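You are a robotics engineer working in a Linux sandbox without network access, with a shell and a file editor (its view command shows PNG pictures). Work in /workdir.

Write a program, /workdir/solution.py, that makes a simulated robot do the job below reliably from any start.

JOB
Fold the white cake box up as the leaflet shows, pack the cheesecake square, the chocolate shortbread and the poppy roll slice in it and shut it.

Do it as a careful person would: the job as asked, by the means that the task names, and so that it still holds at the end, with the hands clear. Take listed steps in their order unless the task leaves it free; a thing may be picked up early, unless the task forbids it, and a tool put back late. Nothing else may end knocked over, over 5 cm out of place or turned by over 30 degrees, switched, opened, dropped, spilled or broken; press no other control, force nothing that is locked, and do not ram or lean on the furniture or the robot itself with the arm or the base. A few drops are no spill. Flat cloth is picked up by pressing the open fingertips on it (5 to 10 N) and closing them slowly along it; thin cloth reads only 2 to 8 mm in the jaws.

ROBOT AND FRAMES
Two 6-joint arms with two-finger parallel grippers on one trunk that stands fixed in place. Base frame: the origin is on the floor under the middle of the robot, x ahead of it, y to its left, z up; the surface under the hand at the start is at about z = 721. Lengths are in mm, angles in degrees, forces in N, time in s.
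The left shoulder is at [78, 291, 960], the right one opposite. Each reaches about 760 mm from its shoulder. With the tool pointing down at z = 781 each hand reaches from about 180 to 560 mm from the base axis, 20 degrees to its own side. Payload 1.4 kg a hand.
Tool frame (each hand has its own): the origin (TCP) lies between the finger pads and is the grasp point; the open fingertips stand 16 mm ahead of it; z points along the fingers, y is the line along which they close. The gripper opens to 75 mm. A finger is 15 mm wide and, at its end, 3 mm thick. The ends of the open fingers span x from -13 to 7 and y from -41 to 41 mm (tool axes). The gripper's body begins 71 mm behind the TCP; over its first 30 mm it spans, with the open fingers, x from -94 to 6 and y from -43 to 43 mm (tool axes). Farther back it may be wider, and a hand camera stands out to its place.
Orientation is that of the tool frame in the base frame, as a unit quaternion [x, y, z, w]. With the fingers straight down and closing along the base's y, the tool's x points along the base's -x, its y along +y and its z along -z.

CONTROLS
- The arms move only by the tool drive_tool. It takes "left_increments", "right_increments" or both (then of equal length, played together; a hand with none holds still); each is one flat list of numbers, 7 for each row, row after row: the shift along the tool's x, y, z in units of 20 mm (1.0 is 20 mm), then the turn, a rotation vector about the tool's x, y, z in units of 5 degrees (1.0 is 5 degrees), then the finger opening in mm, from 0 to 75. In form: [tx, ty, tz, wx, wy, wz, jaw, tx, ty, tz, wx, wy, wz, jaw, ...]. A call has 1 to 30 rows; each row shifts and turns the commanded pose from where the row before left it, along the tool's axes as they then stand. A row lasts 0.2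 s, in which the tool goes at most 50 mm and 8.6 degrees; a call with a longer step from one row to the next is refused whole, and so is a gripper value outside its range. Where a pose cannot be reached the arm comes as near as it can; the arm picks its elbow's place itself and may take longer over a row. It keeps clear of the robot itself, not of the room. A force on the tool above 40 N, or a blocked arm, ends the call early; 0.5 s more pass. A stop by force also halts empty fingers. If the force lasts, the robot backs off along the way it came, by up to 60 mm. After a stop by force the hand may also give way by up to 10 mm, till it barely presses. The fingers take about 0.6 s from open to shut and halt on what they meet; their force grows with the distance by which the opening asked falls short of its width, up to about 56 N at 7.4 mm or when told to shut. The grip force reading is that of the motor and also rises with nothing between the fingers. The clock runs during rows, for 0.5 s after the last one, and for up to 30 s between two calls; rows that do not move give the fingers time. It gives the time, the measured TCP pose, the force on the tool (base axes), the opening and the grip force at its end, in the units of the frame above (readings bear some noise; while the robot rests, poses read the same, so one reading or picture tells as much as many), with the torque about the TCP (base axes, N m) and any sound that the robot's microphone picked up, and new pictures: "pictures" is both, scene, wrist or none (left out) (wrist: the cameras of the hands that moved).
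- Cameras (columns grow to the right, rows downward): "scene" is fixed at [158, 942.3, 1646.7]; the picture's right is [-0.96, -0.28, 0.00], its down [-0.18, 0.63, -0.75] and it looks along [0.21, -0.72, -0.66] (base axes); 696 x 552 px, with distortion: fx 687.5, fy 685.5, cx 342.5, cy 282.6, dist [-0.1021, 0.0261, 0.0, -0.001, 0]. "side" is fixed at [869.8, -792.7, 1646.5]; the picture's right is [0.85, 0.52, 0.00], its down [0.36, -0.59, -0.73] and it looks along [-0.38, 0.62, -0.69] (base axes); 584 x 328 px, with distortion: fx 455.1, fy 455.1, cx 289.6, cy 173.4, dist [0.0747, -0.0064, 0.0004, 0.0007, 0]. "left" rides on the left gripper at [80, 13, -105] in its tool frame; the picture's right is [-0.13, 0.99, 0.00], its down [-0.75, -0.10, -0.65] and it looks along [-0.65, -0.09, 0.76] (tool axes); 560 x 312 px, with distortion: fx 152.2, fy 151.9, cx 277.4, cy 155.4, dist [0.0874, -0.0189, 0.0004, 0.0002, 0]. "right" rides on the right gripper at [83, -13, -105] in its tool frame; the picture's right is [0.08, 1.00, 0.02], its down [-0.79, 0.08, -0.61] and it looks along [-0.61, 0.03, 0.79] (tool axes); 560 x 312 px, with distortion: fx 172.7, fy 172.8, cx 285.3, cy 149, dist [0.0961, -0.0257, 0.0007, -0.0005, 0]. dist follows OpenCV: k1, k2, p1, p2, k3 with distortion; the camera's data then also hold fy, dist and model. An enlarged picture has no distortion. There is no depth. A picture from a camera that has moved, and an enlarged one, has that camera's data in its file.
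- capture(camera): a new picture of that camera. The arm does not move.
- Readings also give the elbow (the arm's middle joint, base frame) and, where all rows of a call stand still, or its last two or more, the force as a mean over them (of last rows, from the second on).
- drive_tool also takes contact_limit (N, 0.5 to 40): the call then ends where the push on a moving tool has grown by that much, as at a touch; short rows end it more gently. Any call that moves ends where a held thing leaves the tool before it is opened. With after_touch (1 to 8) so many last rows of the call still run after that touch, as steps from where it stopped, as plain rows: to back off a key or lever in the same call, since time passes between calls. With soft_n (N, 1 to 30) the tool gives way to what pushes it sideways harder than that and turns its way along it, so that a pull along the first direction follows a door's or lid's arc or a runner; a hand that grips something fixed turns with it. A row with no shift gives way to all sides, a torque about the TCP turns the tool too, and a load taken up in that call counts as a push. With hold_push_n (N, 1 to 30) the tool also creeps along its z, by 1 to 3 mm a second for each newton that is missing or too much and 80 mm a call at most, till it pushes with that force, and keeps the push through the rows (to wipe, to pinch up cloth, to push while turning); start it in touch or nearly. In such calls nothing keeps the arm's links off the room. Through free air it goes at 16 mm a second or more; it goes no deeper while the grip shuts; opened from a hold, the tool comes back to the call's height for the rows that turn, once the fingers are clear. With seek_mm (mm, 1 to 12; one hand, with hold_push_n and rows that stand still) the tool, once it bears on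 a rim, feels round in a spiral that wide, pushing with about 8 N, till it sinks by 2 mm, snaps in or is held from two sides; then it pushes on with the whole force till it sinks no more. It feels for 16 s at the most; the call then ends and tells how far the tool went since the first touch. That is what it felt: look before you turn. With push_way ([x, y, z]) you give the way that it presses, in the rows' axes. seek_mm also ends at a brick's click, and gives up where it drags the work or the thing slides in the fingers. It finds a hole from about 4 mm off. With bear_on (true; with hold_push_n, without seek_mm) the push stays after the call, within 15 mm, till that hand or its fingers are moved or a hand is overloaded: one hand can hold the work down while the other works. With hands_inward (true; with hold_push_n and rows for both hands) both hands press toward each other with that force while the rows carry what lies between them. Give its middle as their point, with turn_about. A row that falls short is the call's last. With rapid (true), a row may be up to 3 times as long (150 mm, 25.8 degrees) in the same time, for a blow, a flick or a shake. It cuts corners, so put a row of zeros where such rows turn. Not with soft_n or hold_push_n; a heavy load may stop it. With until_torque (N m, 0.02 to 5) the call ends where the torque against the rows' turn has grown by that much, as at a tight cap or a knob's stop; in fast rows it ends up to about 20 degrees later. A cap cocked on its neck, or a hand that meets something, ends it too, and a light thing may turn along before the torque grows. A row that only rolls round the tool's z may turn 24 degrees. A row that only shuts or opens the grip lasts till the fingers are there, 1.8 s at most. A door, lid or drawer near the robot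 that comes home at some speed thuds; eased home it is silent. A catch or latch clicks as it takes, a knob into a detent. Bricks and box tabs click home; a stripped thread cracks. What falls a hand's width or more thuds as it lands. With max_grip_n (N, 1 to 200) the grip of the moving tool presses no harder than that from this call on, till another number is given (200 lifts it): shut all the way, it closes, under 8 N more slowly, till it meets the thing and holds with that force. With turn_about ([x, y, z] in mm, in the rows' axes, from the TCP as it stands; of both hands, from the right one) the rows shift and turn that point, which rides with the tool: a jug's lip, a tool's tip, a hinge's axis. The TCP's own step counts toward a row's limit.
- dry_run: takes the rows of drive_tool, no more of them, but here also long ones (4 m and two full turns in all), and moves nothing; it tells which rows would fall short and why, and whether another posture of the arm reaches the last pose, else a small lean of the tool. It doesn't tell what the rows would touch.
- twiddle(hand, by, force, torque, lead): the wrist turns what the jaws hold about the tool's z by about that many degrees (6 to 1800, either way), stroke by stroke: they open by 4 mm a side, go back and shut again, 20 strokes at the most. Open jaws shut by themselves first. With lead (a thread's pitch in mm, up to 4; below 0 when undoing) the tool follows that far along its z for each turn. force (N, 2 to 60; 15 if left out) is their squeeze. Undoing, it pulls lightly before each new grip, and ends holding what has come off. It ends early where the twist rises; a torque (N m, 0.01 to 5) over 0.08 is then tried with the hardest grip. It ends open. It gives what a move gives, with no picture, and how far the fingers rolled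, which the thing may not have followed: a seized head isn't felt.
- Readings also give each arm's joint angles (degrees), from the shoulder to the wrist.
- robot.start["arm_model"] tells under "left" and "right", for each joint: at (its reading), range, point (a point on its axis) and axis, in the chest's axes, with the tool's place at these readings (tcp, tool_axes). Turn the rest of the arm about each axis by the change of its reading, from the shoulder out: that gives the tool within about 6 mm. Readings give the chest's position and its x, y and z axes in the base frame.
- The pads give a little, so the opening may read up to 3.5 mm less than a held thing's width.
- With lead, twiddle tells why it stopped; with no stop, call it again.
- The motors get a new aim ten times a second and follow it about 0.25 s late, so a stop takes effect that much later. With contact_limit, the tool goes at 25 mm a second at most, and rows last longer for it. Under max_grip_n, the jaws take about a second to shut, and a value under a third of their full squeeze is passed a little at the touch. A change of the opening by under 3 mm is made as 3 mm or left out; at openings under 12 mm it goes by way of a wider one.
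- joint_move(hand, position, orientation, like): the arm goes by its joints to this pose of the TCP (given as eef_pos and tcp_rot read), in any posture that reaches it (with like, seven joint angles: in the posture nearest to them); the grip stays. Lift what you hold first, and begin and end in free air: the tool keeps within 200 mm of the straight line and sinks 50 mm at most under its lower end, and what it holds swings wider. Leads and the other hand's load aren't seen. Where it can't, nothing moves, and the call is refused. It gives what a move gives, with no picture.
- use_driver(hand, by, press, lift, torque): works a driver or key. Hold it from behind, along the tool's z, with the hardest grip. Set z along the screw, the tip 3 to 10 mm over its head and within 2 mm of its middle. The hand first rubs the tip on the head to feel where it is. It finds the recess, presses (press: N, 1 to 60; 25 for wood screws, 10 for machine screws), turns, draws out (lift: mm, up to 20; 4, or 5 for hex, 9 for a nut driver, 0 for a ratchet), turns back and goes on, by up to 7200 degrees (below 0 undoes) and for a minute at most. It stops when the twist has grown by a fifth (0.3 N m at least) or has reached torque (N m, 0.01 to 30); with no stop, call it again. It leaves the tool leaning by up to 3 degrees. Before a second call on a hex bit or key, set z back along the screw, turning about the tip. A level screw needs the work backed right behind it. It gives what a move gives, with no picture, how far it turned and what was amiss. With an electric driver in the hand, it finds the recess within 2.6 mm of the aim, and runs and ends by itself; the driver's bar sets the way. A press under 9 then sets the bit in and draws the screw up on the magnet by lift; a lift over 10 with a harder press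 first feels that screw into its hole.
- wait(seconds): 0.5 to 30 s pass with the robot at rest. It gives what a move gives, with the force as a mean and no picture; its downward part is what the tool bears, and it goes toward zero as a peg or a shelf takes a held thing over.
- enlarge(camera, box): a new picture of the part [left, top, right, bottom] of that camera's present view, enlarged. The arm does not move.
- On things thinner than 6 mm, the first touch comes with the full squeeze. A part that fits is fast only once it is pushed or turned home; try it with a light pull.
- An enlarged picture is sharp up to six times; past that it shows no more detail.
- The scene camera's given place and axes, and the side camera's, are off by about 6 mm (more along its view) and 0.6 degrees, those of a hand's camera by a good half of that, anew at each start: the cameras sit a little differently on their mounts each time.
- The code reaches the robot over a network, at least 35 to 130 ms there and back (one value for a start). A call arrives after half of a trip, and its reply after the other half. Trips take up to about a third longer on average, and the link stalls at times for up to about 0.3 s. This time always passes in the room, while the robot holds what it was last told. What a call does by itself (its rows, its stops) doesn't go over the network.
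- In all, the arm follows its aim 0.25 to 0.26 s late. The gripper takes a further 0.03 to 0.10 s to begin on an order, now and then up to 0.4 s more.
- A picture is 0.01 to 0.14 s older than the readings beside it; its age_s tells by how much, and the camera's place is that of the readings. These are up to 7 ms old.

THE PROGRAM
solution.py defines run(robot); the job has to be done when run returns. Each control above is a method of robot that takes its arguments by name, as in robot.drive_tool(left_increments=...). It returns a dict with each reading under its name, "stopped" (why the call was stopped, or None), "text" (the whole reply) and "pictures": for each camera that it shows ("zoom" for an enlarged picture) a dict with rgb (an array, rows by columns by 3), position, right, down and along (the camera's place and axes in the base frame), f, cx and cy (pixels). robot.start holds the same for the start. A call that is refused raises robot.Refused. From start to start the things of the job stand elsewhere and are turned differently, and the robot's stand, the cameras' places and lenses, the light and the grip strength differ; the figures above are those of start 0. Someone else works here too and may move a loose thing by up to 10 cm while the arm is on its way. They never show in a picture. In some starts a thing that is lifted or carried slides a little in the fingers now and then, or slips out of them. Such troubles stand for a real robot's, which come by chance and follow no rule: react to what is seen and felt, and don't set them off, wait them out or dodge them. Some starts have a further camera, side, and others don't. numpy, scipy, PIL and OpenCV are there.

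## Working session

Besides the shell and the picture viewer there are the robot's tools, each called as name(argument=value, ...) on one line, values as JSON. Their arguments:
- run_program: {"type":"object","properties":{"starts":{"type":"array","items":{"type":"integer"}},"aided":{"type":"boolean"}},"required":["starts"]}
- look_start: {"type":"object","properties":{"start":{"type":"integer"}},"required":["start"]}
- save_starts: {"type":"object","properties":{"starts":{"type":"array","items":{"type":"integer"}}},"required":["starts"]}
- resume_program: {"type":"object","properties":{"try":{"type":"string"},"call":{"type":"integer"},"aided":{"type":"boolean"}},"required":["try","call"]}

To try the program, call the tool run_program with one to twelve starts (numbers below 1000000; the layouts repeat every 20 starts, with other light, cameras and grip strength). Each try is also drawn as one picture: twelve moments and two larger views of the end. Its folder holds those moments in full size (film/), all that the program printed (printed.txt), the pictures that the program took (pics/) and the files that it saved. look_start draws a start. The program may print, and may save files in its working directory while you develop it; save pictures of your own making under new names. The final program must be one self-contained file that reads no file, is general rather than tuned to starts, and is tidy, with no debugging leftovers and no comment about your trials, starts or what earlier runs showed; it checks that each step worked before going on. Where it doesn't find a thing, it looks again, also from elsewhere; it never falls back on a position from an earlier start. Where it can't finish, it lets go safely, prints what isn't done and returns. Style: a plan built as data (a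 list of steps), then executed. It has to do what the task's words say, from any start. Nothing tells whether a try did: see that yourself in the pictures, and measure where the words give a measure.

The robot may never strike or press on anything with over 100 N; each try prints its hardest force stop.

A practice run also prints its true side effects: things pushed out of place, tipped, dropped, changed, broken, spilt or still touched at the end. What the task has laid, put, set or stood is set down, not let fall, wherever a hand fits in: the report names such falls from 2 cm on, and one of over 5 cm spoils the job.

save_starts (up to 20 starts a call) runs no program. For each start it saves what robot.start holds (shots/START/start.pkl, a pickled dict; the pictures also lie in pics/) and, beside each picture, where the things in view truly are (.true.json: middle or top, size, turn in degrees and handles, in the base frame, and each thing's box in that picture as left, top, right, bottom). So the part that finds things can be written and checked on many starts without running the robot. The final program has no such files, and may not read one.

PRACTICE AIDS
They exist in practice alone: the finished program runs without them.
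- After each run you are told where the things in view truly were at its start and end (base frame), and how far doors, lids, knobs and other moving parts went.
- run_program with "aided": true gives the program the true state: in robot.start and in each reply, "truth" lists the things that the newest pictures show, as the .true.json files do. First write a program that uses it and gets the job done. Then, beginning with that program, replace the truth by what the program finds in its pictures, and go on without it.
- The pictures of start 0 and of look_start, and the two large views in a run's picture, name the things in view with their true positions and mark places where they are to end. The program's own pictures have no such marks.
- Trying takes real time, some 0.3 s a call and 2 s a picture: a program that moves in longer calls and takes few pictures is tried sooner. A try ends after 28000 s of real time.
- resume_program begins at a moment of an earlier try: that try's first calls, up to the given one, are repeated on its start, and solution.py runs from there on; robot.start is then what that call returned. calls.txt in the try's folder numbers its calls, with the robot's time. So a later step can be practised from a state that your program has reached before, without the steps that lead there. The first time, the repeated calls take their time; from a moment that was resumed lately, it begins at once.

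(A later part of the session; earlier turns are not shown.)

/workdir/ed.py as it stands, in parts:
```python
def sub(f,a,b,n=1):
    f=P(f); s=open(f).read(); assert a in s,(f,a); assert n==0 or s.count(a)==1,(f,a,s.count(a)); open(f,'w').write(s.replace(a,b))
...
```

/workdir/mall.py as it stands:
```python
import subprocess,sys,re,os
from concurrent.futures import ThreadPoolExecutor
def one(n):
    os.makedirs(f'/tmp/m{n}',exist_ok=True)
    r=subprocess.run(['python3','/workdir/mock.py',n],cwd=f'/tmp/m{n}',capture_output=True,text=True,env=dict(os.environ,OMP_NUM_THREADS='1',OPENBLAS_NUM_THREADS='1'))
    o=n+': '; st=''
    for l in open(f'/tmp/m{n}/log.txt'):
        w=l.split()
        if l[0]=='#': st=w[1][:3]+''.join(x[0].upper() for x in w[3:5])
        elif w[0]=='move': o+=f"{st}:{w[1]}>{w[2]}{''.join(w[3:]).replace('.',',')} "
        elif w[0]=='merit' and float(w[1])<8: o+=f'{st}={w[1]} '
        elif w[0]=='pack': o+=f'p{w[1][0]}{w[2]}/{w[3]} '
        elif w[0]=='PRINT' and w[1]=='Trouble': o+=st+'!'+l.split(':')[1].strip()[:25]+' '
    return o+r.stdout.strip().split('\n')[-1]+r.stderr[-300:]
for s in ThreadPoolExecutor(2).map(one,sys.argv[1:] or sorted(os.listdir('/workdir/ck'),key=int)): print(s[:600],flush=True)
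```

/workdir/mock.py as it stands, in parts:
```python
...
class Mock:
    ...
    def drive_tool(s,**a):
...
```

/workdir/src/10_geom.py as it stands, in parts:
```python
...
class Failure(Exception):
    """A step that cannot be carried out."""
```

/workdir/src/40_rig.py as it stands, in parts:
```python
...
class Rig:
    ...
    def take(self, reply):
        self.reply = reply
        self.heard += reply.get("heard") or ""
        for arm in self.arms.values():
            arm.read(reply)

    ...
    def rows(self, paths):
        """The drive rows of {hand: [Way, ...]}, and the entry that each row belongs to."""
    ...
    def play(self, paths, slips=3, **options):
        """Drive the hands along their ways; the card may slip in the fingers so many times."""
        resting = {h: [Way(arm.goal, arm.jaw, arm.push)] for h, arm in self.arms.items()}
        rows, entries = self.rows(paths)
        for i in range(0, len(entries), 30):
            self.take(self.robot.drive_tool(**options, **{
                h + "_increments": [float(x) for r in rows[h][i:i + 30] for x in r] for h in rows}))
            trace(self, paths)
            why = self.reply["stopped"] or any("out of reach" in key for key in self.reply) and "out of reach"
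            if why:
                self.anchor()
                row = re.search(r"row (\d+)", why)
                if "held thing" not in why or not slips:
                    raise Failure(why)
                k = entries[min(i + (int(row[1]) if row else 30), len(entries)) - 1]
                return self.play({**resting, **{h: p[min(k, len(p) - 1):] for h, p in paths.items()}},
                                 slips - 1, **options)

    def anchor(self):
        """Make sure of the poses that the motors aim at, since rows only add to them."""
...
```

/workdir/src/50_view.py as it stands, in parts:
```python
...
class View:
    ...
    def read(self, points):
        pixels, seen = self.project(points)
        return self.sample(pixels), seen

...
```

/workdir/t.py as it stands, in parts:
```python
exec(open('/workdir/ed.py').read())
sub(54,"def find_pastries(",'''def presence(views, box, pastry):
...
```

```bash
cd /workdir && cat src/58_hands.py src/65_pack.py src/70_plan.py
```

```text
# ---------------------------------------------------------------- handling the box

HEEL = -6.                                          # tool x of the fingertip's blunt corner
SCANT, AMPLE, PLENTY = 3., 8., 12.                  # merits: degrees or millimetres to spare
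HANDY = vec(370, 0, 0), vec(0, -130, 0)             # the handiest place, and the box's point for it

Option = namedtuple("Option", "hand poses jaw detail")      # the hand comes in by the first pose


class Handler:
    """Chooses hands and postures, holds the box and moves it to where the work can be done."""

    def __init__(self, rig, eyes):
        self.rig, self.eyes = rig, eyes

    @property
    def box(self):
        return self.eyes.box

    def ranked(self, options, shift, least):
        """The options that can be carried out after a shift as (merit, option, balls), the best first."""
        room, found = self.rig.room, []
        for hand, arm in self.rig.arms.items():
            own = [(i, option) for i, option in enumerate(options) if option.hand == hand]
            if not own:
                continue
            size = max(len(option.poses) for _, option in own)
            q, spare = arm.ik(shift @ np.array([np.resize(option.poses, (size, 4, 4)) for _, option in own]))
            reached = np.flatnonzero(spare.min(1) > least)
            p, r = arm.balls(q[reached], own[0][1].jaw)
            over = p[..., 2] - r - room.table
            over[..., :FINGERS] = np.where(over < 4, room.depth[cells(p)], PLENTY)[..., :FINGERS]
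            free = np.minimum(np.minimum(over, 5 + (room.from_things(p) - r) / 2).min((1, 2)),
                              from_body(arm, q[reached], own[0][1].jaw).min(1))
            for k, merit, centres in zip(reached, np.minimum(free, spare[reached].min(1)), p):
                found.append((min(merit, PLENTY) - 1e-4 * own[k][0], own[k][1], (centres, r)))
        return sorted((f for f in found if f[0] > least), key=by_merit, reverse=True)

    def choose(self, lists, swept, origin, T, least):
        """The best merit with the box at T, and an option of each list for it.

        One hand does the first list's part and the other hand all the rest. The card sweeps some points."""
        rankings, best = [], (least, None)
        leeway = from_shelf(apply(T @ inv(origin), swept) + 12 * X).min(initial=PLENTY)
        for options in lists:
            rankings.append(leeway > least and self.ranked(options, T @ inv(origin), least))
            if not rankings[-1]:
                return best
        for merit, lead, balls in rankings[0][:25]:
            merit, chosen = min(merit, leeway), [lead]
            for ranking in rankings[1:]:
                partner = best[0], None
                for worth, option, others in ranking:
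                    if min(merit, worth) <= partner[0]:
                        break
                    if option.hand != lead.hand:
                        worth = min(merit, worth, 5 + (gap(balls, others) - ARM_GAP) / 2)
                        partner = max(partner, (worth, option), key=by_merit)
                merit = partner[0]
                chosen.append(partner[1])
            best = max(best, (merit, chosen), key=by_merit)
        return best

    def paths(self):
        """Paths along the table to free places for the box, the handiest place first."""
        room, here, random = self.rig.room, self.box.T, np.random.default_rng(2)
        shape = apply(inv(here), np.r_[self.box.cloud(), self.box.folded({"back wall": 0}).cloud()])
        inside = cv2.erode(np.uint8(footprint(apply(here, shape))), disc(2))
        rim = shape[inside[cells(apply(here, shape))] == 0][::2]

        def touching(T):
            return (room.from_things(apply(T, shape)) < 2).sum()

        steps = random.normal(size=(12000, 3)) * np.linspace(.1, 1.4, 12000)[:, None]
        steps = steps[np.argsort(np.linalg.norm(steps, axis=1))] * (50, 70, 16)
        yaw = heading(here[:3, 0])
        turns = spin(Z, np.radians(yaw - wrap(yaw, 180) + steps[:, 2]))
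        spots = HANDY[0] + steps * (1, 1, 0) + here[2, 3] * Z - turns @ HANDY[1]
        points = rim @ np.swapaxes(turns, 1, 2) + spots[:, None]
        free = ((room.from_things(points) > 7) & (from_shelf(points) > 5)
                & ((points[..., 0] > 135) | (room.depth[cells(points)] > 0))).all(1)
        free = np.flatnonzero(free & (room.depth[cells(spots)] > 80) & (room.depth[cells(points.mean(1))] > 60))
        for k in free[np.unique(np.int32(np.linspace(0, .99, 150) ** 2 * len(free)))[:len(free)]]:
            for bow in (0, 20, 40):
                path = [pose(-bow * np.sin(np.pi * s) * X) @ blend(here, pose(spots[k], turns[k]), s)
                        for s in np.linspace(0, 1, 8)[1:]]
                if max(map(touching, path)) <= touching(here):
                    yield path
                    break

    def arrange(self, rate, moves=3):
        """Move the box till rate(place, least) finds ample room for some work; gives its choice."""
        for moves_left in range(moves, -1, -1):
            merit, choice = rate(self.box.T, SCANT)
            if merit >= AMPLE or not moves_left:
                break
            move, least = None, merit + 1.5 * bool(choice)
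            for path in self.paths():
                worth, way = rate(path[-1], least)
                mover = way and self.mover(path)
                if mover:
                    move, least = mover, worth
                    if worth > AMPLE + 3:
                        break
            if not move:
                break
            move()
            note("move", merit, least, xyw(self.box)[[0, 1, 3]].round())
            self.eyes.look()
        if not choice:
            raise Failure("there is no room for it")
        note("merit", merit)
        return choice

    def approach(self, chosen, origin):
        """Bring the hands to their first poses and look; gives the options for where the box then is."""
        rig, before = self.rig, self.box.T
        if len(chosen) == 1:
            rig.park(rig.other(chosen[0].hand))
        for hand, poses, jaw, _ in chosen[1::-1]:
            rig.travel(hand, before @ inv(origin) @ poses[0], jaw)
        self.eyes.look()
        if (apart(before, self.box.T) > vec(15, 5)).any():
            raise Failure("the box has moved")
        return [option._replace(poses=self.box.T @ inv(origin) @ np.array(option.poses)) for option in chosen]

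    def prepare(self, *lists, shapes=()):
        """Get box and hands ready for an option of each list, with room for the box to take some shapes."""
        origin, swept = self.box.T, np.vstack([np.zeros((0, 3)), *(shape.cloud() for shape in shapes)])
        chosen = self.arrange(partial(self.choose, [list(options) for options in lists], swept, origin))
        note("chosen", [(o.hand, o.detail) for o in chosen])
        return self.approach(chosen, origin)

    def clear(self, options, margin, but=()):
        """The options that keep the hand away from the panels that stand up."""
        cloud = self.box.cloud([name for name in NAMES if name not in but])
        standing = cKDTree(np.r_[cloud[cloud[:, 2] > self.rig.room.table + 12], np.zeros((1, 3))])
        for option in options:
            p, r = hand_balls(np.array(option.poses), option.jaw)
            if (standing.query(p, distance_upper_bound=60)[0] - r).min() > margin:
                yield option

    def holds(self, spots, jaw=50, height=75, but=()):
        """Ways to press the open fingertips on one of some flat spots of the box."""
        return self.clear((Option(hand, [raised(T, height), T], jaw, (spot, azimuth, pitch))
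                           for spot, hand, pitch, azimuth in product(spots, HANDS, (-15, 0, -30, -45, 15), range(0, 360, 20))
                           for T in [self.box.T @ placed([*spot, CARD / 2], downward(azimuth, pitch),
                                                         (HEEL * np.sign(pitch), 0, 16))]), 8, but)

    def hold(self, option, force=12.):
        hand, (_, T, *_), *_ = option
        self.rig.move(hand, raised(T, 12), raised(T, 4), raised(T, -2))
        self.rig.move(hand, T, push=wrench(T, (TIP, -force * Z)))

    def let_go(self, option):
        T = self.rig.arms[option.hand].goal
        self.rig.move(option.hand, T)
        self.rig.move(option.hand, raised(T, 8), raised(T, 75))

    def edge_frame(self, name, along, way, pitch):
        """A frame (x outward, z up) on a crease that lies on the table, and a tool's turn across it.

        Along is the place on the panel's straight edge, from -1 to 1."""
        panel = PANELS[name]
        out = np.cross(Z, panel.axis)
        a, b = (p for p in panel.outline if (p - panel.hinge) @ out > width_of(name) - .1)
        spot = (a + b) / 2 + along * (b - a) / 2 - width_of(name) * out
        return self.box.T @ pose(spot, rot(Z, heading(out))), downward(90 * way, pitch)

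    def handles(self, names, leans, lift, places=(0, .55, -.55)):
        """Ways to take a standing wall from above, lift the box by it and lean it as given."""
        options = []
        for name, pitch, along, hand, way in product(names, (0, -15, 15, -30, -42), places, HANDS, (1, -1)):
            H, R = self.edge_frame(name, along, way, pitch)
            out = WALL * cosd(min(90, self.box.folds[name] + leans[0])) / 2
            frames = [H @ pose(np.zeros(3), rot(Y, lean)) for lean in leans]
            held = [F @ placed([0, 0, 18], R) for F in frames]
            coming = [frames[0] @ placed([out, 0, z], R) for z in (73, 18)]
            options.append(Option(hand, [*coming, *held, raised(held[0], lift)], 44, (name, pitch, along, way)))
        return self.clear(options, 0)

    def seize(self, option):
        hand, (_, first, T, *_), jaw, _ = option
        self.rig.move(hand, first, step=14)
        self.rig.play({hand: [Way(blend(first, T, s), jaw * (1 - s)) for s in (.3, .6, 1, 1, 1)]})

    def release(self, option):
        hand, (above, first, *_), jaw, _ = option
        T = self.rig.arms[hand].goal
        self.rig.move(hand, T)
        self.rig.play({hand: [Way(blend(T, first, s), jaw * s) for s in (.3, .6, 1, 1)]})
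        self.rig.move(hand, above)

    def mover(self, path):
        """A way to get the box along a path: by a wall if one stands, else under the fingertips."""
        walls = [name for name in ("front wall", "near side", "far side") if self.box.folds[name] > 80]
        if walls:
            options = self.handles(walls[:1] if "front wall" in walls else walls, [0], 3)
        else:
            options = self.holds([(0, y) for y in (-50, 0, -115, 50, -200)], 75)
        shifts = [T @ inv(self.box.T) for T in path[::-3]]
        found = self.ranked([o._replace(poses=[*o.poses, *(shift @ T for shift in shifts for T in o.poses)])
                             for o in options], np.eye(4), SCANT)
        return found and partial(self.carry if walls else self.slide, found[0][1], path)

    def slide(self, planned, path):
        option, = self.approach([planned], self.box.T)
        track = [T @ inv(self.box.T) @ option.poses[1] for T in path]
        self.hold(option, 7)
        self.rig.move(option.hand, *track, step=10, swing=2,
                      push=wrench(track[-1], (TIP, 2.5 * unit((track[-1] - track[-2])[:3, 3]) - 7 * Z)))
        self.eyes.believe(self.box.moved(path[-1]))
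        self.let_go(option)

    def carry(self, planned, path):
        option, = self.approach([planned], self.box.T)
        track = [T @ inv(self.box.T) @ option.poses for T in path]
        self.seize(option)
        self.rig.move(option.hand, *(poses[3] for poses in (option.poses, *track)), track[-1][2], step=10, swing=2)
        self.eyes.believe(self.box.moved(path[-1]))
        self.release(option._replace(poses=track[-1]))


# ---------------------------------------------------------------- packing

SOFT_GRIP = 3.5                                     # newtons that leave no dent
SPOTS = (35, -35), (-35, -35), (0, 31), (35, 33), (-35, 33), (0, -35), (35, 0), (-35, 0)


def spacing(spots, taken):
    """How far some spots of the base lie from each other and from those that are taken, up to enough."""
    return min([58, *(np.abs(np.subtract(a, b)).max() for i, a in enumerate(spots) for b in (*spots[:i], *taken))])


def astride_pastry(foot, azimuth, pitch):
    """The tool round a pastry, with the fingertips just clear of what it lies on."""
    T = placed(foot, downward(azimuth, -pitch), (-2, 0, 8))
    return raised(T, foot[2] + 4 - apply(T, [[6, 0, 16], [-6, 0, 16]])[:, 2].min())


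class Packer(Handler):
    """Sets the pastries into the box."""

    def spot_of(self, name):
        return apply(inv(self.box.T), self.eyes.pastries[name].foot)[:2]

    def vacancies(self, inside):
        """The best spots for the other pastries while some lie in the box, and their spacing."""
        taken = [self.spot_of(name) for name in inside]
        return max(((spacing(spots, taken), spots) for spots in combinations(SPOTS, len(PASTRIES) - len(inside))), key=by_merit)

    def inside(self):
        return [name for name in self.eyes.pastries if np.abs(self.spot_of(name)).max() < 60]

    def packed(self, name):
        """Whether a pastry lies in the box and, with those that go in before it, leaves room for the rest."""
        earlier = list(PASTRIES)[:list(PASTRIES).index(name) + 1]
        return name in self.inside() and self.vacancies(set(earlier) & set(self.inside()))[0] > 52

    def pair(self, picks, puts, origin, T, least):
        """The best merit with the box at T, and a way to pick up and one to put down for it."""
        walls, pairs = cKDTree(self.box.moved(T).cloud()), [(least, None)]
        puts = self.ranked(puts, T @ inv(origin), SCANT)
        for merit, pick, (p, r) in picks:
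            free = (walls.query(p, distance_upper_bound=80)[0] - r).min()
            pairs += [(min(merit + 8, worth, free + 6, 15) - abs(pick.detail - put.detail) / 12 - pick.detail / 50, [pick, put])
                      for worth, put, _ in puts if put.hand == pick.hand]
        return max(pairs, key=by_merit)

    def transfer(self, name, spot, others):
        """Ways to pick a pastry up and to put it on a spot of the base, with the box moved to suit."""
        eyes, origin, pastry = self.eyes, self.box.T, self.eyes.pastries[name]
        eyes.furnish(but=name)
        picks = self.ranked([Option(hand, [raised(T, 68 if eyes.aboard(name) else 45), T], 75, pitch)
                             for pitch in range(0, 56, 4) for azimuth in pastry.yaw + np.arange(0, 360, 360 / pastry.corners)
                             for T in [astride_pastry(pastry.foot, azimuth, pitch)] for hand in HANDS], np.eye(4), 0)
        eyes.furnish()
        closing = max((0, 90), key=lambda angle: min(
            min(110 - np.abs(finger).max(), spacing([finger], others))
            for finger in spot + 36 * np.outer((1, -1), (cosd(angle), sind(angle)))))
        puts = self.clear((Option(hand, [raised(T, 68), raised(T, 25), T], pastry.width + 9, pitch)
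                           for pitch in range(0, 41, 4) for azimuth in heading(origin[:3, 0]) + closing + vec(90, -90)
                           for T in [astride_pastry(self.box.at("base", *spot, CARD / 2), azimuth, pitch)]
                           for hand in HANDS), -1)
        pick, put = self.arrange(partial(self.pair, picks, list(puts), origin), 0 if eyes.aboard(name) else 3)
        note("pack", pick.hand, pick.detail, put.detail, spot, closing)
        return pick, self.box.T @ inv(origin) @ np.array(put.poses)

    def pack(self, name):
        """Take a pastry gently and set it down in the box."""
        rig, eyes = self.rig, self.eyes
        pastry, others = eyes.locate(name), set(self.inside()) - {name}
        spot = self.vacancies(others)[1][0]
        pick, (over, near, down) = self.transfer(name, spot, [self.spot_of(other) for other in others])
        hand, arm, origin = pick.hand, rig.arms[pick.hand], self.box.T
        self.approach([pick], origin)
        over, near, down = self.box.T @ inv(origin) @ np.array([over, near, down])
        seen = eyes.inspect(hand, name)
        if np.linalg.norm(seen.foot - pastry.foot) > 20:
            raise Failure(f"the {name} has moved")
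        T = pose(seen.foot - pastry.foot) @ about(pastry.foot, rot(Z, wrap(seen.yaw - pastry.yaw, 360 / seen.corners))) @ pick.poses[1]
        lifted = raised(blend(T, down, .08), over[2, 3] - T[2, 3])

        def holding():
            return abs(arm.width - seen.width) < 12

        def bring(*poses, **pace):
            if not holding():
                raise Failure(f"the {name} is not in the fingers")
            rig.play({hand: rig.line(hand, *poses, **pace)}, slips=0)

        for goal in (raised(T, 28), T):
            rig.move(hand, goal, step=10)
            rig.settle(hand)
        rig.play({hand: [Way(T, 0)] * 8}, slips=0, max_grip_n=SOFT_GRIP)
        try:
            bring(raised(T, 15), lifted, over, step=14, swing=4)
            rig.settle(hand)
            bring(raised(down, 12), down, step=8)
        except Failure:
            if holding():
                bring(raised(arm.goal, lifted[2, 3] - arm.goal[2, 3]), lifted, raised(T, 15), T, step=14, swing=4)
            raise
        rig.jaws(hand, arm.width + 10, max_grip_n=200)
        rig.move(hand, near, over)
        eyes.pastries[name] = seen._replace(foot=self.box.at("base", *spot, CARD / 2))
        eyes.furnish()
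        eyes.locate(name)


# ---------------------------------------------------------------- the plan

# A step acts, on some creases if any, till it is done. Where there is no test, the act checks itself.
Step = namedtuple("Step", "title act done creases tries", defaults=[None, (), 4])


def make_plan(rig, eyes):
    """The job as a list of stages, each a list of steps that build on each other."""
    folder, packer, lid = Folder(rig, eyes), Packer(rig, eyes), list(UPRIGHT)

    def bent(name, least):
        return lambda: eyes.box.folds[name] >= least

    def stood(name, angle):
        return [Step(f"prise the {name} off the table", partial(folder.prise, name), bent(name, 24), [name], 8),
                Step(f"stand the {name} up", partial(folder.stand, name, angle), bent(name, 55), [name])]

    def squared(name, force, angle):
        return [*stood(name, 127), Step(f"crease the {name} square", partial(folder.overfold, name, force, angle),
                                        bent(name, 83), [name], 5)]

    def ears(end):
        return [Step(f"turn the {name} in", partial(folder.ear, name), bent(name, 83), [name])
                for name in (f"far {end} ear", f"near {end} ear")]

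    return [[Step("find the blank", eyes.survey)],
            squared("far side", 12, 150),
            squared("near side", 12, 150),
            [*ears("front"),
             Step("roll the front wall over the ears", folder.front, bent("inner wall", 80), family("front wall"))],
            ears("back"),
            [Step("raise the back wall and the lid", folder.raise_back, None, lid)],
            squared("far wing", 24, 160),
            squared("near wing", 24, 160),
            stood("flap", 122),
            [Step(f"pack the {name}", partial(packer.pack, name), partial(packer.packed, name), (), 6) for name in PASTRIES],
            [Step("shut the lid", folder.shut, folder.is_shut, [*lid, "flap"])]]


def recover(step, rig, eyes):
    """Let go after a mishap and take stock, from elsewhere if need be."""
    rig.retreat()
    if eyes.palettes:
        doubtful = {name: eyes.box.folds[name] for name in step.creases}
        try:
            eyes.look(doubtful)
        except Failure:
            eyes.look(doubtful, elsewhere=True)


def carry_out(stage, rig, eyes):
    """Work at the first step that is not done till all are."""
    tried, passed, trouble = [], [], None
    while step := next((s for s in stage if not (s.done() if s.done else s in passed)), None):
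        if tried.count(step) == step.tries:
            raise trouble or Failure("the card does not stay as it should")
        tried.append(step)
        note("STEP", step.title)
        try:
            eyes.look(step.act())
            passed.append(step)
        except Failure as failure:
            trouble = failure
            print(f"Trouble on trying to {step.title}: {failure}")
            recover(step, rig, eyes)


def run(robot):
    rig = Rig(robot)
    eyes = Eyes(rig)
    plan = make_plan(rig, eyes)
    try:
        while plan:
            carry_out(plan[0], rig, eyes)
            plan.pop(0)
        print("The box is folded, packed and shut.")
    except Failure as failure:
        print(f"Stopped, since {failure}. Not done: " + "; ".join(step.title for stage in plan for step in stage))
    for hand in HANDS:
        with suppress(Failure):
            rig.park(hand)
```

```bash
cd /workdir && cat src/60_fold.py; cat exp/dbg.py exp/h1.py
```

```text
# ---------------------------------------------------------------- folding

PRESS = 22.                                         # newtons that pin the card down
CREASE_TIME = 5.                                    # seconds for a held fold to take its set
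UPRIGHT = {"back wall": 90, "lid": 12}              # the open lid, pushed up by a finger
LENGTHWISE = list(product((180, 0), (0, -15, 15, -30, 30)))     # azimuths and pitches with the jaws along the box


def rest_after(angle):
    """The angle to which a crease springs back."""
    return max(0., .64 * (angle - 13))


def shut_to(angle):
    """The box in its own frame, with the back wall upright and the lid at an angle."""
    return FLAT.folded({"back wall": 90, "lid": angle})


def lengthwise(ways, jaw):
    """Options for the lists of ways that a function gives for an azimuth and a pitch."""
    for detail in LENGTHWISE:
        poses = [way.pose for part in ways(*detail) for way in part]
        yield from (Option(hand, poses, jaw, detail) for hand in HANDS)


class Folder(Handler):
    """The moves that fold the box. Each gives the folds that it expects to have made."""

    def across(self, name, stances, jaw, pitches=(20, 14, 27, 9)):
        """Bring a hand over a crease that lies on the table, with its jaws across it.

        Gives the hand, the crease's frame, the tool's turn in it, and the outer fingertip by the opening."""
        options = [Option(hand, [H @ placed(p, rot(-Y, tilt) @ R) for p, tilt in stances], jaw, (along, way, pitch))
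                   for pitch, along, way in product(pitches, (0, .35, -.35, .7, -.7), (1, -1))
                   for H, R in [self.edge_frame(name, along, way, pitch)] for hand in HANDS]
        (hand, _, _, (along, way, pitch)), = self.prepare(self.clear(options, 0, family(name) + ["lid"]))
        return hand, *self.edge_frame(name, along, way, pitch), lambda jaw: vec(HEEL * np.sign(pitch), way * jaw / 2, 16)

    def prise(self, name):
        """Lift a lying panel: one fingertip pins the card down, the other pad rolls the edge up."""
        rig, length = self.rig, width_of(name)
        roll = 24 if self.box.folds[name] < 4 else 40
        hand, H, R, finger = self.across(name, (((length - 28, 0, 68), -5), ((length - 28, 0, 2), -5),
                                                ((length - 42, 0, 25), 40)), 75)
        arm, fold = rig.arms[hand], self.box.folds[name]
        reach, height = length * cosd(fold), length * sind(fold)

        def stance(point, tilt, at):
            return H @ placed(point, rot(-Y, tilt) @ R, at)

        outer, inner, inward = finger(75), finger(-75), -H[:3, 0]
        rig.move(hand, stance([reach + 9, 0, 12], -5, outer))
        rig.move(hand, stance([reach + 9, 0, -2], -5, outer), step=5)
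        goal = reach - 3
        for _ in range(4):
            T = stance([goal, 0, -2], -5, outer)
            rig.move(hand, T, step=3, push=wrench(T, (outer, inward - Z)))
            short = apply(inv(H) @ arm.pose, outer)[0] - (reach - 2)
            if short < 0:
                break
            goal -= short + 2
        T = stance(apply(inv(H) @ arm.pose, outer) * [1, 1, 0] - 2 * Z, -1.2, outer)
        rig.move(hand, T, swing=2, push=wrench(T, (outer, -3 * Z)))
        rig.move(hand, raised(T, -1.5), push=wrench(T, (outer, -PRESS / 3 * Z), (inner, -PRESS * 2 / 3 * Z)))
        rig.jaws(hand, 68.5)
        pin = apply(inv(H) @ arm.pose, finger(-arm.width)) * [1, 1, 0] - 2 * Z
        behind, ways, top = arm.width - reach, [], fold
        for angle in np.arange(fold + 4, 100, 4):
            edge = vec(behind + length * cosd(angle), length * sind(angle))
            width = np.sqrt(edge @ edge - height ** 2)
            tilt = heading(edge) - heading((width, height))
            if tilt <= roll:
                T, top = stance(pin, tilt - 1.2, finger(-width)), angle
                squeeze = min(3.3 + .8 * len(ways), 6)
                ways.append(Way(T, min(68.5, width - squeeze), wrench(T, (finger(-width), -PRESS * Z))))
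        rig.play({hand: ways})
        rig.wait(2)
        caught = arm.grip > 2
        T = stance(pin * [1, 1, 0], 5, finger(-75))
        rig.play({hand: ways[::-2] + rig.line(hand, T, jaw=75, after=ways[0])})
        rig.move(hand, raised(T, 8), raised(T, 65))
        return {name: rest_after(top) if caught else fold}

    def stand(self, name, angle):
        """Gather a half-raised panel into the jaws and crease it well past upright."""
        rig, heel = self.rig, vec(HEEL, 0, 16)
        wide = min(75, WALL * cosd(self.box.folds[name]) + 30)
        hand, H, R, _ = self.across(name, (((.36 * wide, 0, 77), 0), ((.36 * wide, 0, 6), 0), ((0, 0, 26), angle - 90)), wide)

        def astride(width, height):
            return H @ placed([.36 * width, 0, height], R, heel)

        rig.move(hand, astride(wide, 15), astride(wide, 4))
        rig.play({hand: [Way(astride(w, 4), w) for w in (*np.linspace(wide, 0, 12), 0, 0)]})
        T = H @ about(np.zeros(3), rot(-Y, angle - 90)) @ inv(H) @ astride(
            0, max(3, apply(inv(H) @ rig.arms[hand].pose, heel)[2]))
        rig.move(hand, T, swing=4, push=wrench(T, (TIP, -3 * Z)))
        rig.wait(2)
        rig.move(hand, astride(0, 5))
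        rig.play({hand: [Way(astride(w, 6), w) for w in (15, 30, 45)]})
        rig.move(hand, astride(45, 75))
        return {name: rest_after(angle - 4)}

    def overfold(self, name, force, angle):
        """Lean a standing panel in by its top and press it over, so that it springs back to upright."""
        rig, reach = self.rig, width_of(name) - 13
        hand, H, R, finger = self.across(name, (((12, 0, 80), 0), ((12, 0, 38), 0), ((-25, 0, 30), 40), ((-38, 0, 14), 40)),
                                         40, (0, 12, -12, 24, -24))
        fold = self.box.folds[name]

        def on(bend, width, push=0., outer=True):
            at, tilt = finger(outer * width), np.clip(bend - 90, 0, 33 if width else 40)
            T = H @ placed([reach * cosd(bend), 0, reach * sind(bend)], rot(-Y, tilt) @ R, at)
            return Way(T, width, wrench(T, (at, -push * Z)))

        rig.move(hand, on(fold, 40, outer=False).pose, step=12)
        rig.follow(hand, on(fold + 8, 0), on(fold + 8, 0), on(95, 0), on(110, 0, 1), on(130, 0, 4), swing=6)
        rig.follow(hand, on(140, 14, 4), on(140, 14, 6), step=20, swing=8)
        rig.follow(hand, on(146, 14, force), on(angle, 14, force), step=3)
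        rig.wait(CREASE_TIME)
        last = on(90, 36, outer=False)
        rig.follow(hand, on(136, 14, 6), on(130, 0, 4), on(130, 0, 4), on(110, 0, 1), on(92, 0), last, swing=7)
        rig.move(hand, raised(last.pose, 40))
        return {**dict.fromkeys(family(name), -9), name: rest_after(angle - 1)}

    def pinches(self, name, grasps, legs, flip):
        """Ways to hold a panel by its faces while the box goes through some legs of shapes.

        A grasp is a point of the panel and the direction in which the fingers point there.
        With a lead, the closing jaws gather the panel into a later shape of the first leg."""
        frames = [shape.frame(name) for leg in legs for shape in leg]
        for lead, (point, direction), hand in product((0, 2, 4), grasps, HANDS):
            z = vec(cosd(direction), sind(direction), 0)
            arc = [F @ placed([*point, 0], np.c_[np.cross(flip * Z, z), flip * Z, z]) for F in frames[lead:]]
            first = placed(legs[0][0].at(name, *point), arc[0][:3, :3], (0, -flip * min(12, 4 * lead), 16))
            yield Option(hand, [backed(first, 55), first, *arc], 56, (len(legs[0]) - lead, direction, flip, lead))

    def ear(self, name):
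        """Pinch an ear and bend it far in, while the other hand holds the box down."""
        rig, (g, end) = self.rig, np.sign(PANELS[name].hinge[:2])
        keen, legs, point = g * end, self.box.legs({name: 160}, {name: 96}), (121 * g, 131 * end)
        work, hold = self.prepare(
            (option for flip, leans in ((keen, (0, 15, -12)), (-keen, (15, 6, 25)))
             for option in self.pinches(name, [(point, 90 + 90 * g + keen * lean) for lean in leans], legs, flip)),
            [*self.holds(product((0, -45 * g), (-60, -115, -180) if end > 0 else (50, -220, -290))),
             *self.handles(["front wall"] * int(end < 0), [0], 0)])
        hand, (_, first, *arc), _, (farthest, *_) = work
        take, leave = (self.seize, self.release) if "front wall" in hold.detail else (self.hold, self.let_go)
        take(hold)
        rig.move(hand, first, step=12)
        rig.follow(hand, *[Way(arc[0], 0)] * 3)
        rig.move(hand, *arc[1:farthest], swing=7)
        rig.wait(CREASE_TIME)
        rig.move(hand, *arc[farthest:], swing=7)
        rig.jaws(hand, 36)
        rig.move(hand, backed(arc[-1], 55))
        leave(hold)
        return {name: 90}

    def front(self):
        """Raise the front wall, roll the inner wall over the ears and squeeze its tabs home."""
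        rig = self.rig

        def bent(*angles):
            return FLAT.folded(dict(zip(family("front wall"), angles)))

        def ways(azimuth, pitch):
            def way(point, tilt, width, up=0.):
                at = (HEEL * np.sign(pitch), cosd(azimuth) * width / 2, 16 - up)
                return Way(self.box.T @ placed(point, rot(-X, tilt) @ downward(azimuth, pitch), at), width)

            def rolled(top, inner, height, clear):
                shape = bent(90, top, inner)
                point = shape.at("inner wall", 0, 183, -1)
                span = shape.at("front wall", 0, 89.6 + height, -1 - clear) - point
                return way(point, np.clip(-heading(span[1:]), 0, 38), np.linalg.norm(span))

            under = [way([0, 210, z], 40, 0) for z in (60, 12, 2)]
            up = [way(bent(*a).at("inner wall", 0, 194, -4), 40, 0, 15) for a in ((5, 2, 2), (15, 7, 7), (30, 10, 10))]
            up += [way(bent(*a).at("inner wall", 0, 182, -3), 40, width) for a, width in (((56, 8, 8), 30), ((80, 7, 7), 56))]
            return under, up, [rolled(*knot) for knot in ((40, 13, 44, 4), (75, 13, 34, 4), (92, 28, 24, 3), (92, 55, 20, 2))]

        work, hold = self.prepare(lengthwise(ways, 30),
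                                  self.handles(("near side", "far side"), (3, -2), 35, (0, .45, -.45, .8, -.8)))
        hand, (under, up, roll) = work.hand, ways(*work.detail)
        _, _, leaning, upright, lifted = hold.poses
        down = wrench(leaning, (TIP, -15 * Z))
        self.seize(hold)
        rig.follow(hand, *under, step=20)
        rig.move(hold.hand, lifted, step=10)
        rig.follow(hand, up[0])
        rig.follow(hold.hand, Way(leaning, 0))
        rig.move(hold.hand, leaning, push=down)
        rig.follow(hand, *up[1:])
        rig.move(hold.hand, upright, push=down)
        rig.follow(hand, *roll, step=5, swing=3)
        self.latch(hand, downward(*work.detail), HEEL * np.sign(work.detail[1]))
        self.release(hold)
        if "click" not in rig.heard:
            return dict.fromkeys(family("front wall"), 50)
        self.eyes.believe(self.box.folded(dict.fromkeys([*family("front wall"), "far front ear", "near front ear"], 90)))

    def latch(self, hand, R, corner):
        """Squeeze the tabs along the base, then slide the inner wall down till they click."""
        rig, arm = self.rig, self.rig.arms[hand]

        def astride(height, width, jaw=None):
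            return Way(self.box.T @ placed([0, 90.5 - width / 2, height], R, (corner, 0, 16)), width if jaw is None else jaw)

        rig.heard = ""
        for height, rise in ((12, 6), (8, 12), (5, 18)):
            rig.follow(hand, astride(height, 22))
            rig.follow(hand, astride(height + rise / 2, 12), *[astride(height + rise, 7, 0)] * 3)
            if arm.width < 8.5:
                rig.jaws(hand, 0, max_grip_n=8)
                T = astride(5, 7).pose
                rig.move(hand, T, push=wrench(T, (TIP, -13 * Z)))
                rig.move(hand, T)
            rig.play({hand: [astride(8, 22)] * 3}, max_grip_n=200)
            if "click" in rig.heard:
                break
        rig.move(hand, astride(75, 22).pose)

    def leaning(self, azimuth, pitch, point, tilt, force=(0, 0, 0)):
        """The shut fingertips at a point of the box, with the hand leaning toward the box's back."""
        T = self.box.T @ placed(point, rot(X, tilt) @ downward(azimuth, pitch), (HEEL * np.sign(pitch), 0, 16))
        return Way(T, 0, wrench(T, (TIP, self.box.T[:3, :3] @ force)))

    def under_lid(self, reach, *detail):
        """Ways that take the fingertips under the lid, and ways that push it upright."""
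        return ([self.leaning(*detail, [0, -reach - y, z], 45) for y, z in ((62, 85), (42, 14), (0, 10))],
                [self.leaning(*detail, FLAT.folded({"back wall": a, "lid": 12}).at("lid", 0, -reach, -4),
                              np.clip(95 - a, 20, 45)) for a in range(10, 91, 10)])

    def tippers(self):
        return self.handles(["front wall"], (0, 12), 42)

    def hoist(self, hand, hold, under, up):
        """Tip the box so that a finger gets under the lid, and push lid and back wall upright."""
        rig, (_, _, level, tipped, _) = self.rig, hold.poses
        self.seize(hold)
        rig.follow(hand, under[1], step=20)
        rig.move(hold.hand, tipped, swing=3)
        rig.follow(hand, under[2], up[0], step=15)
        rig.move(hold.hand, level, swing=3, push=wrench(level, (TIP, -6 * Z)))
        rig.follow(hand, *up[1:], step=20)
        rig.wait(CREASE_TIME)
        self.eyes.look(UPRIGHT)
        if self.box.folds["back wall"] < 70:
            raise Failure("the lid has not come up")

    def raise_back(self):
        """Crease the back wall by standing it up with the lid; then lay the lid back to work on it."""
        rig = self.rig

        def ways(*detail):
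            down = [self.leaning(*detail, FLAT.folded({"back wall": a}).at("lid", 0, -333, -4), np.clip(95 - a, 20, 45))
                    for a in (85, 70, 55, 40, 25)]
            onto = [self.leaning(*detail, [0, y, z], 20) for y, z in ((-375, 125), (-350, 200), (-240, 170), (-240, 2))]
            return *self.under_lid(333, *detail), down + onto

        work, hold = self.prepare(lengthwise(ways, 0), self.tippers(), shapes=self.box.legs(UPRIGHT)[0])
        (under, up, down), (_, _, level, _, lifted) = ways(*work.detail), hold.poses
        self.hoist(work.hand, hold, under, up)
        rig.follow(work.hand, *down, step=20)
        rig.move(hold.hand, lifted, step=10)
        rig.wait(CREASE_TIME)
        rig.move(hold.hand, level, step=10)
        self.let_go(work)
        self.release(hold)
        return {"back wall": 0, "lid": 0}

    def shut(self):
        """One hand brings the lid over; the other bends the flap in behind the front wall."""
        rig = self.rig

        def pushing(*detail):
            over = [self.leaning(*detail, shut_to(lid).at("lid", 0, -141.6 - s, -1), tilt,
                                 90 / s * vec(0, cosd(lid), -sind(lid)))
                    for lid, s, tilt in ((22, 130, 22), (34, 110, 27), (46, 90, 33), (56, 78, 39), (68, 70, 44))]
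            brace = [self.leaning(*detail, [0, y, z], 44) for y, z in ((-35, 98), (-108, 70), (-105, 40), (-92, 40))]
            return *self.under_lid(293, *detail), over, brace

        def blocking(*detail):
            return [[self.leaning(*detail, [0, y, z], -52) for y, z in ((145, 70), (110, 22), (94, 22))]]

        def tucking(azimuth, pitch):
            def astride(lid, ahead, below, lift=0, force=0):
                back = shut_to(lid).at("lid", 0, -282, -1)
                span = shut_to(lid).at("lid", 0, -313.6) + [0, ahead, -below] - back
                width = np.linalg.norm(span)
                T = self.box.T @ placed(back + lift * Z, rot(X, heading(span[1:])) @ downward(azimuth, pitch),
                                        (HEEL * np.sign(pitch), cosd(azimuth) * width / 2, 16))
                return Way(T, width, wrench(T, (TIP, -force * self.box.T[:3, 1])))

            return ([astride(*knot) for knot in ((66, 42, 22, 50), (66, 42, 22), (69, 25, 22))],
                    [astride(*knot) for knot in ((69, -3, 22, 0, 1.5), (78, -4, 21, 0, 1.5), (82, 2, 5), (84, -10, 0), (90, -10, 0))])

        work, hold, block, tuck = self.prepare(lengthwise(pushing, 0), self.tippers(),
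                                               lengthwise(blocking, 0), lengthwise(tucking, 60),
                                               shapes=self.box.legs(UPRIGHT)[0])
        self.hoist(work.hand, hold, *self.under_lid(293, *work.detail))
        self.release(hold)
        self.eyes.look()
        rear, (*_, over, brace) = work.hand, pushing(*work.detail)
        fore, (against,), (straddle, inward) = hold.hand, blocking(*block.detail), tucking(*tuck.detail)
        rig.follow(fore, *against, step=15)
        rig.follow(rear, *over)
        rig.move(fore, against[1].pose, against[0].pose, raised(against[0].pose, 90), straddle[0].pose)
        self.eyes.believe(self.box.folded({"lid": 67}))
        rig.follow(fore, *straddle)
        rig.follow(rear, *brace)
        for way in inward:
            rig.follow(fore, way, step=5)
        rig.wait(2 * CREASE_TIME)
        self.let_go(tuck)
        rig.move(rear, backed(brace[-1].pose, 70))
        return {"back wall": 89, "lid": 91, "flap": 88}

    def is_shut(self):
        """Whether the lid's front edge is down at the rim, with the flap hanging behind the front wall."""
        edge, tip = apply(inv(self.box.T), [self.box.at("flap", 0, y) for y in (-313.6, -358.6)])
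        return edge[2] < WALL + 10 and 60 < tip[1] < 92
import pickle,time,traceback
np.set_printoptions(precision=1,suppress=True,linewidth=200,legacy='1.25')
LOG=open('log.txt','w')
import builtins
def note(*a): builtins.print(*[np.round(x,1) if isinstance(x,float) else x for x in a],file=LOG,flush=True)
SH={'left side':'sF','right side':'sN','left front ear':'feF','right front ear':'feN','left back ear':'beF','right back ear':'beN','front wall':'fw','wall top':'wt','inner wall':'iw','back wall':'bw','lid':'lid','left lid wing':'wF','right lid wing':'wN','lid flap':'fl'}
def myname(n): return n.replace('left','far').replace('right','near').replace('lid ','')
AB={myname(k):v for k,v in SH.items()}
LAST={}; TRUE={'box':Box(np.eye(4))}
def soak(r):
    b=TRUE['box']; T=b.T; f=dict(b.folds)
    for t in r.get('truth') or []:
        if t['name']=='white cake box': T=pose(t['centre'],rot(Z,t['yaw']-180)); TRUE['tilt']=t['tilt']
        elif t['name'][15:] in SH and 'now' in t: f[myname(t['name'][15:])]=t['now']
        elif 'box' not in t['name']: TRUE[t['name']]=t
    b=Box(T,f)
    for t in r.get('truth') or []:
        if t['name']=='white cake box lid' and not any(u['name'].endswith('back wall') for u in r['truth']):
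            a=np.arange(0,100,1.); b=b.folded({'back wall':a[np.argmin([np.linalg.norm(b.folded({'back wall':x}).at('lid',0,-227.6)-t['centre']) for x in a])]})
    TRUE['box']=b
LAST2={}
def tstr(full=False,L=LAST):
    b=TRUE['box']; s=''
    for k,v in [('box',"[%.0f,%.0f,%.0f]y%.0ft%s"%(*b.T[:3,3],heading(b.T[:3,0]),TRUE.get('tilt')))]+[(AB[n],'=%d'%round(b.folds[n])) for n in AB]+[(n[:4],'[%.0f,%.0f,%.0f]'%tuple(p) if abs(p).max()<90 else '=0') for n in PASTRIES if n in TRUE for p in [apply(inv(b.T),TRUE[n]['centre'])]]:
        if L.get(k,'=0')!=v or (full and v!='=0'): s+=k+v+' '
        L[k]=v
    return s
DBG={'on':True,'n':0,'views':[],'looks':[],'eyes':None}
def trace(rig,paths):
    r=rig.reply; o=f"    #{DBG['n']}"; e=DBG['eyes']; Bi=inv(e.box.T) if e and e.box else np.eye(4)
    f=lambda v:'['+' '.join('%.0f'%x for x in v)+']'
    for h in paths:
        a=rig.arms[h]; p=apply(Bi@a.pose,TIP)
        o+=f" {h[0]}{f(p)} e{f(p-apply(Bi@a.goal,TIP))} w{a.width:.1f}"+(f" g{a.grip:.0f}" if a.grip>1 else '')
    ex={k:v for k,v in r.items() if v is not None and not k.startswith(('left_','right_','chest','left joints','right joints')) and k not in('text','time','pictures','truth','arm_model','stops so far') and not MOCK}
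    note(o,tstr(L=LAST2) if r.get('truth') else '',str(ex).replace('out of reach, approached as far as the arm can','OOR')[:130] if ex else '')
class Counted:
    def __init__(s,robot): s.r=robot; s.start=robot.start; s.Refused=robot.Refused; soak(s.start)
    def __getattr__(s,k):
        def f(**a): DBG['n']+=1; r=getattr(s.r,k)(**a); soak(r); return r
        return f
_vi=View.__init__
def _init(s,picture,table,arm=None,palette=None):
    _vi(s,picture,table,arm,palette); s.id=len(DBG['views']); b=TRUE['box']
    p=dict(picture); p['rgb']=cv2.imencode('.png',np.asarray(p['rgb']))[1]
    DBG['views'].append((p,table,arm and (arm.name,arm.q,arm.way,arm.push),b.T,b.folds,DBG['n']))
View.__init__=_init
def xyw(b): return np.r_[b.T[:3,3],heading(b.T[:3,0])]
def dump(rig,eyes,**more):
    S={k:v for k,v in rig.robot.start.items() if k!='pictures'}
    pickle.dump(dict(start=S,views=DBG['views'],looks=DBG['looks'],errors={h:a.errors for h,a in rig.arms.items()},table=rig.room.table,
        box=eyes.box and (eyes.box.T,eyes.box.folds),true={k:v for k,v in TRUE.items() if k!='box'},**more),open('d.pkl','wb'))
MOCK=[]
import os,zlib,base64,builtins
_run,_co,_look,_survey,_note=run,carry_out,Eyes.look,Eyes.survey,note
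DBG.update(stage=-1,cks={},G=np.eye(4),on=False)
def print(*a): builtins.print(*a); _note('PRINT',*a)
def note(*a):
    if a[0]=='share' and a[1]>60 or a[0]=='found' and DBG['stage']==0: return
    if a[0]=='STEP':
        rig,eyes=DBG['rig'],DBG['eyes']
        if a[1]==CFG.get('stop') or DBG['n']>CFG.get('calls',1e9): raise SystemExit
        DBG['on']=any(k in a[1] for k in CFG.get('trace',[]))
        DBG['cks'][DBG['n']]=zlib.compress(pickle.dumps(dict(stage=DBG['stage'],n=DBG['n'],G=DBG['G'],arms={h:x.__dict__ for h,x in rig.arms.items()},
            table=rig.room.table,depth=np.float16(rig.room.depth),box=eyes.box and (eyes.box.T,eyes.box.folds),true=(TRUE['box'].T,TRUE['box'].folds),
            pastries={k:tuple(p) for k,p in eyes.pastries.items()},cams=(eyes.palettes,eyes.scene),heights=eyes.heights)))
        a=('#%d'%DBG['n'],*a[1:],'cpu%d'%time.process_time())
    _note(*a)
def truth_box(): return TRUE['box'].moved(DBG['G']@pose(TRUE['box'].T[:3,3]*[1,1,0],TRUE['box'].T[:3,:3]))
def survey(s):
    _survey(s); t=TRUE['box'].T; DBG['G']=s.box.T@inv(pose(t[:3,3]*[1,1,0],t[:3,:3])); note('cal',xyw(s.box),list(s.pastries))
def look(s,expected=None,**k):
    if MOCK: s.believe(s.box.folded(expected or {})); return []
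    before=s.box; views=_look(s,expected,**k); DBG['looks'].append(([v.id for v in views],before.T,before.folds,expected,DBG['n']))
    o=''
    if s.rig.reply.get('truth'):
        t=truth_box(); o=tstr()
        if CFG.get('true'): s.believe(t)
        else:
            e=(xyw(s.box)-xyw(t))[[0,1,3]]; o+='|'+(str(e) if (abs(e)>[2,2,1.5]).any() else '')+' '.join('%s%+d'%(AB[n],s.box.folds[n]-t.folds[n]) for n in AB if abs(s.box.folds[n]-t.folds[n])>4)
    else: o=str(xyw(s.box)[[0,1,3]].round())+' '.join('%s=%d'%(AB[n],s.box.folds[n]) for n in AB if abs(s.box.folds[n]-before.folds[n])>2)
    if len(o)>1: note('  look#%d'%DBG['n'],o)
    return views
Eyes.survey,Eyes.look=survey,look
def carry_out(stage,rig,eyes):
    DBG.update(rig=rig,eyes=eyes); DBG['stage']+=1
    if CK and DBG['stage']<CK['stage']: return
    if CK and DBG['stage']==CK['stage']:
        for h,x in rig.arms.items(): x.__dict__.update(CK['arms'][h])
        if MOCK:
            for h,x in rig.arms.items(): rig.robot.r.T[h]=x.command
        DBG.update(n=CK['n'],G=CK['G']); rig.room=Room(CK['table'],np.float32(CK['depth'])); eyes.heights=CK['heights']; TRUE['box']=Box(*CK['true'])
        eyes.believe(Box(*CK['box'])); eyes.pastries={k:Pastry(*p) for k,p in CK['pastries'].items()}; eyes.palettes,eyes.scene=CK.get('cams',({0:0},None)); eyes.furnish()
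    return _co(stage,rig,eyes)
def run(robot):
    global CK
    if MOCK and len(MOCK)>1: CK=MOCK[1]
    if MOCK: Eyes.locate=lambda s,name: s.pastries[name]; Eyes.inspect=lambda s,hand,name: s.pastries[name]
    CK=CK and pickle.loads(zlib.decompress(base64.b64decode(CK) if isinstance(CK,str) else CK))
    robot=Counted(robot)
    if CK: robot.start=dict(robot.start,pictures={})
    try: _run(robot)
    except SystemExit: pass
    finally: _note('END',DBG['n'],tstr(True),'t%d cpu%d'%(DBG['rig'].reply['time'],time.process_time())); dump(DBG['rig'],DBG['eyes'],cks=DBG['cks'],G=DBG['G'])
```

```bash
cd /workdir && cat ed.py && python3 - <<'E'
exec(open('/workdir/ed.py').read())
sub(65,"closing = max((0, 90), key","closing = max((90, 0), key")
sub(40,'''            self.take(self.robot.drive_tool(**options, **{
                h + "_increments": [float(x) for r in rows[h][i:i + 30] for x in r] for h in rows}))
''','''            try:
                self.take(self.robot.drive_tool(**options, **{
                    h + "_increments": [float(x) for r in rows[h][i:i + 30] for x in r] for h in rows}))
            except self.robot.Refused as refusal:
                self.anchor()
                raise Failure(refusal) from None
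''')
E
./mk 'calls=1000' && time python3 mall.py 2 5 7 9 14 18 | cut -c1-250
```

```text
def sub(f,a,b,n=1):
    f=P(f); s=open(f).read(); assert a in s,(f,a); assert n==0 or s.count(a)==1,(f,a,s.count(a)); open(f,'w').write(s.replace(a,b))
def cut(f,a,b,new=''):
    f=P(f); s=open(f).read(); i=s.index(a); j=s.index(b,i) if b else len(s); open(f,'w').write(s[:i]+new+s[j:])
def P(f):
    import glob
    return glob.glob(f'/workdir/src/{f}_*.py')[0] if isinstance(f,int) else f
2: priNS:3.0>11.8[348,126,5,] turNB:3.6>11.2[370,120,-0,] raiBW:3.0>10.7[297,270,11,] pl0/0 pacCS:3.0>11.0[380,115,3,] pl32/28 pl8/8 shuLC:3.0>9.5[341,219,3,] calls 388 sim 797 cpu 21
5: priNS:3.9>9.4[361,-11,21,] turFF:3.0>8.5[374,85,2,] turNF:6.7>8.7[372,136,-2,] rolFW:3.0>7.4[356,62,-1,] rolFW=7.4 turFB:3.0>7.3[375,232,-8,] turFB=7.3 turNB:5.1>10.1[402,45,8,] priNW:3.0>12.0[354,169,12,] creNW:6.8>12.0[370,130,-0,] priFO:3.0>11.
7: priFW:4.0>12.0[344,128,-3,] priNW:5.8>12.0[370,130,-0,] pr20/20 pl20/20 pl0/0 shuLC:3.0>7.3[344,166,4,] shuLC:7.3>9.5[337,229,-0,] calls 388 sim 816 cpu 17
9: priFS:4.7>11.4[277,103,9,] priNS:3.0>12.0[334,61,20,] turFF:4.9>12.0[323,126,7,] turNF:3.0>9.6[304,180,-6,] rolFW:3.0>11.7[323,109,5,] turNB:3.0>11.9[354,56,18,] raiBW:3.0>12.0[324,125,7,] pacCS:3.0>10.9[336,99,15,] pr40/36 pr32/8 pr44/40 calls 41
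14: priNS:3.0>12.0[336,140,-11,] turNB:3.0>12.0[375,226,-15,] raiBW:3.0>5.3[307,150,-4,] raiBW=5.3 priNW:3.0>12.0[388,297,-9,] pacCS:3.0>11.6[363,135,-6,] pr20/20 pr8/8 pl20/20 calls 397 sim 837 cpu 23
18: priNS:3.0>12.0[362,138,-4,] raiBW:3.0>11.1[353,182,0,] priFW:6.5>11.7[356,132,-3,] priNW:5.0>12.0[370,130,-0,] pl4/4 pl16/12 pr28/28 calls 390 sim 803 cpu 14
real	1m31.511s
user	2m31.211s
sys	0m14.187s
```

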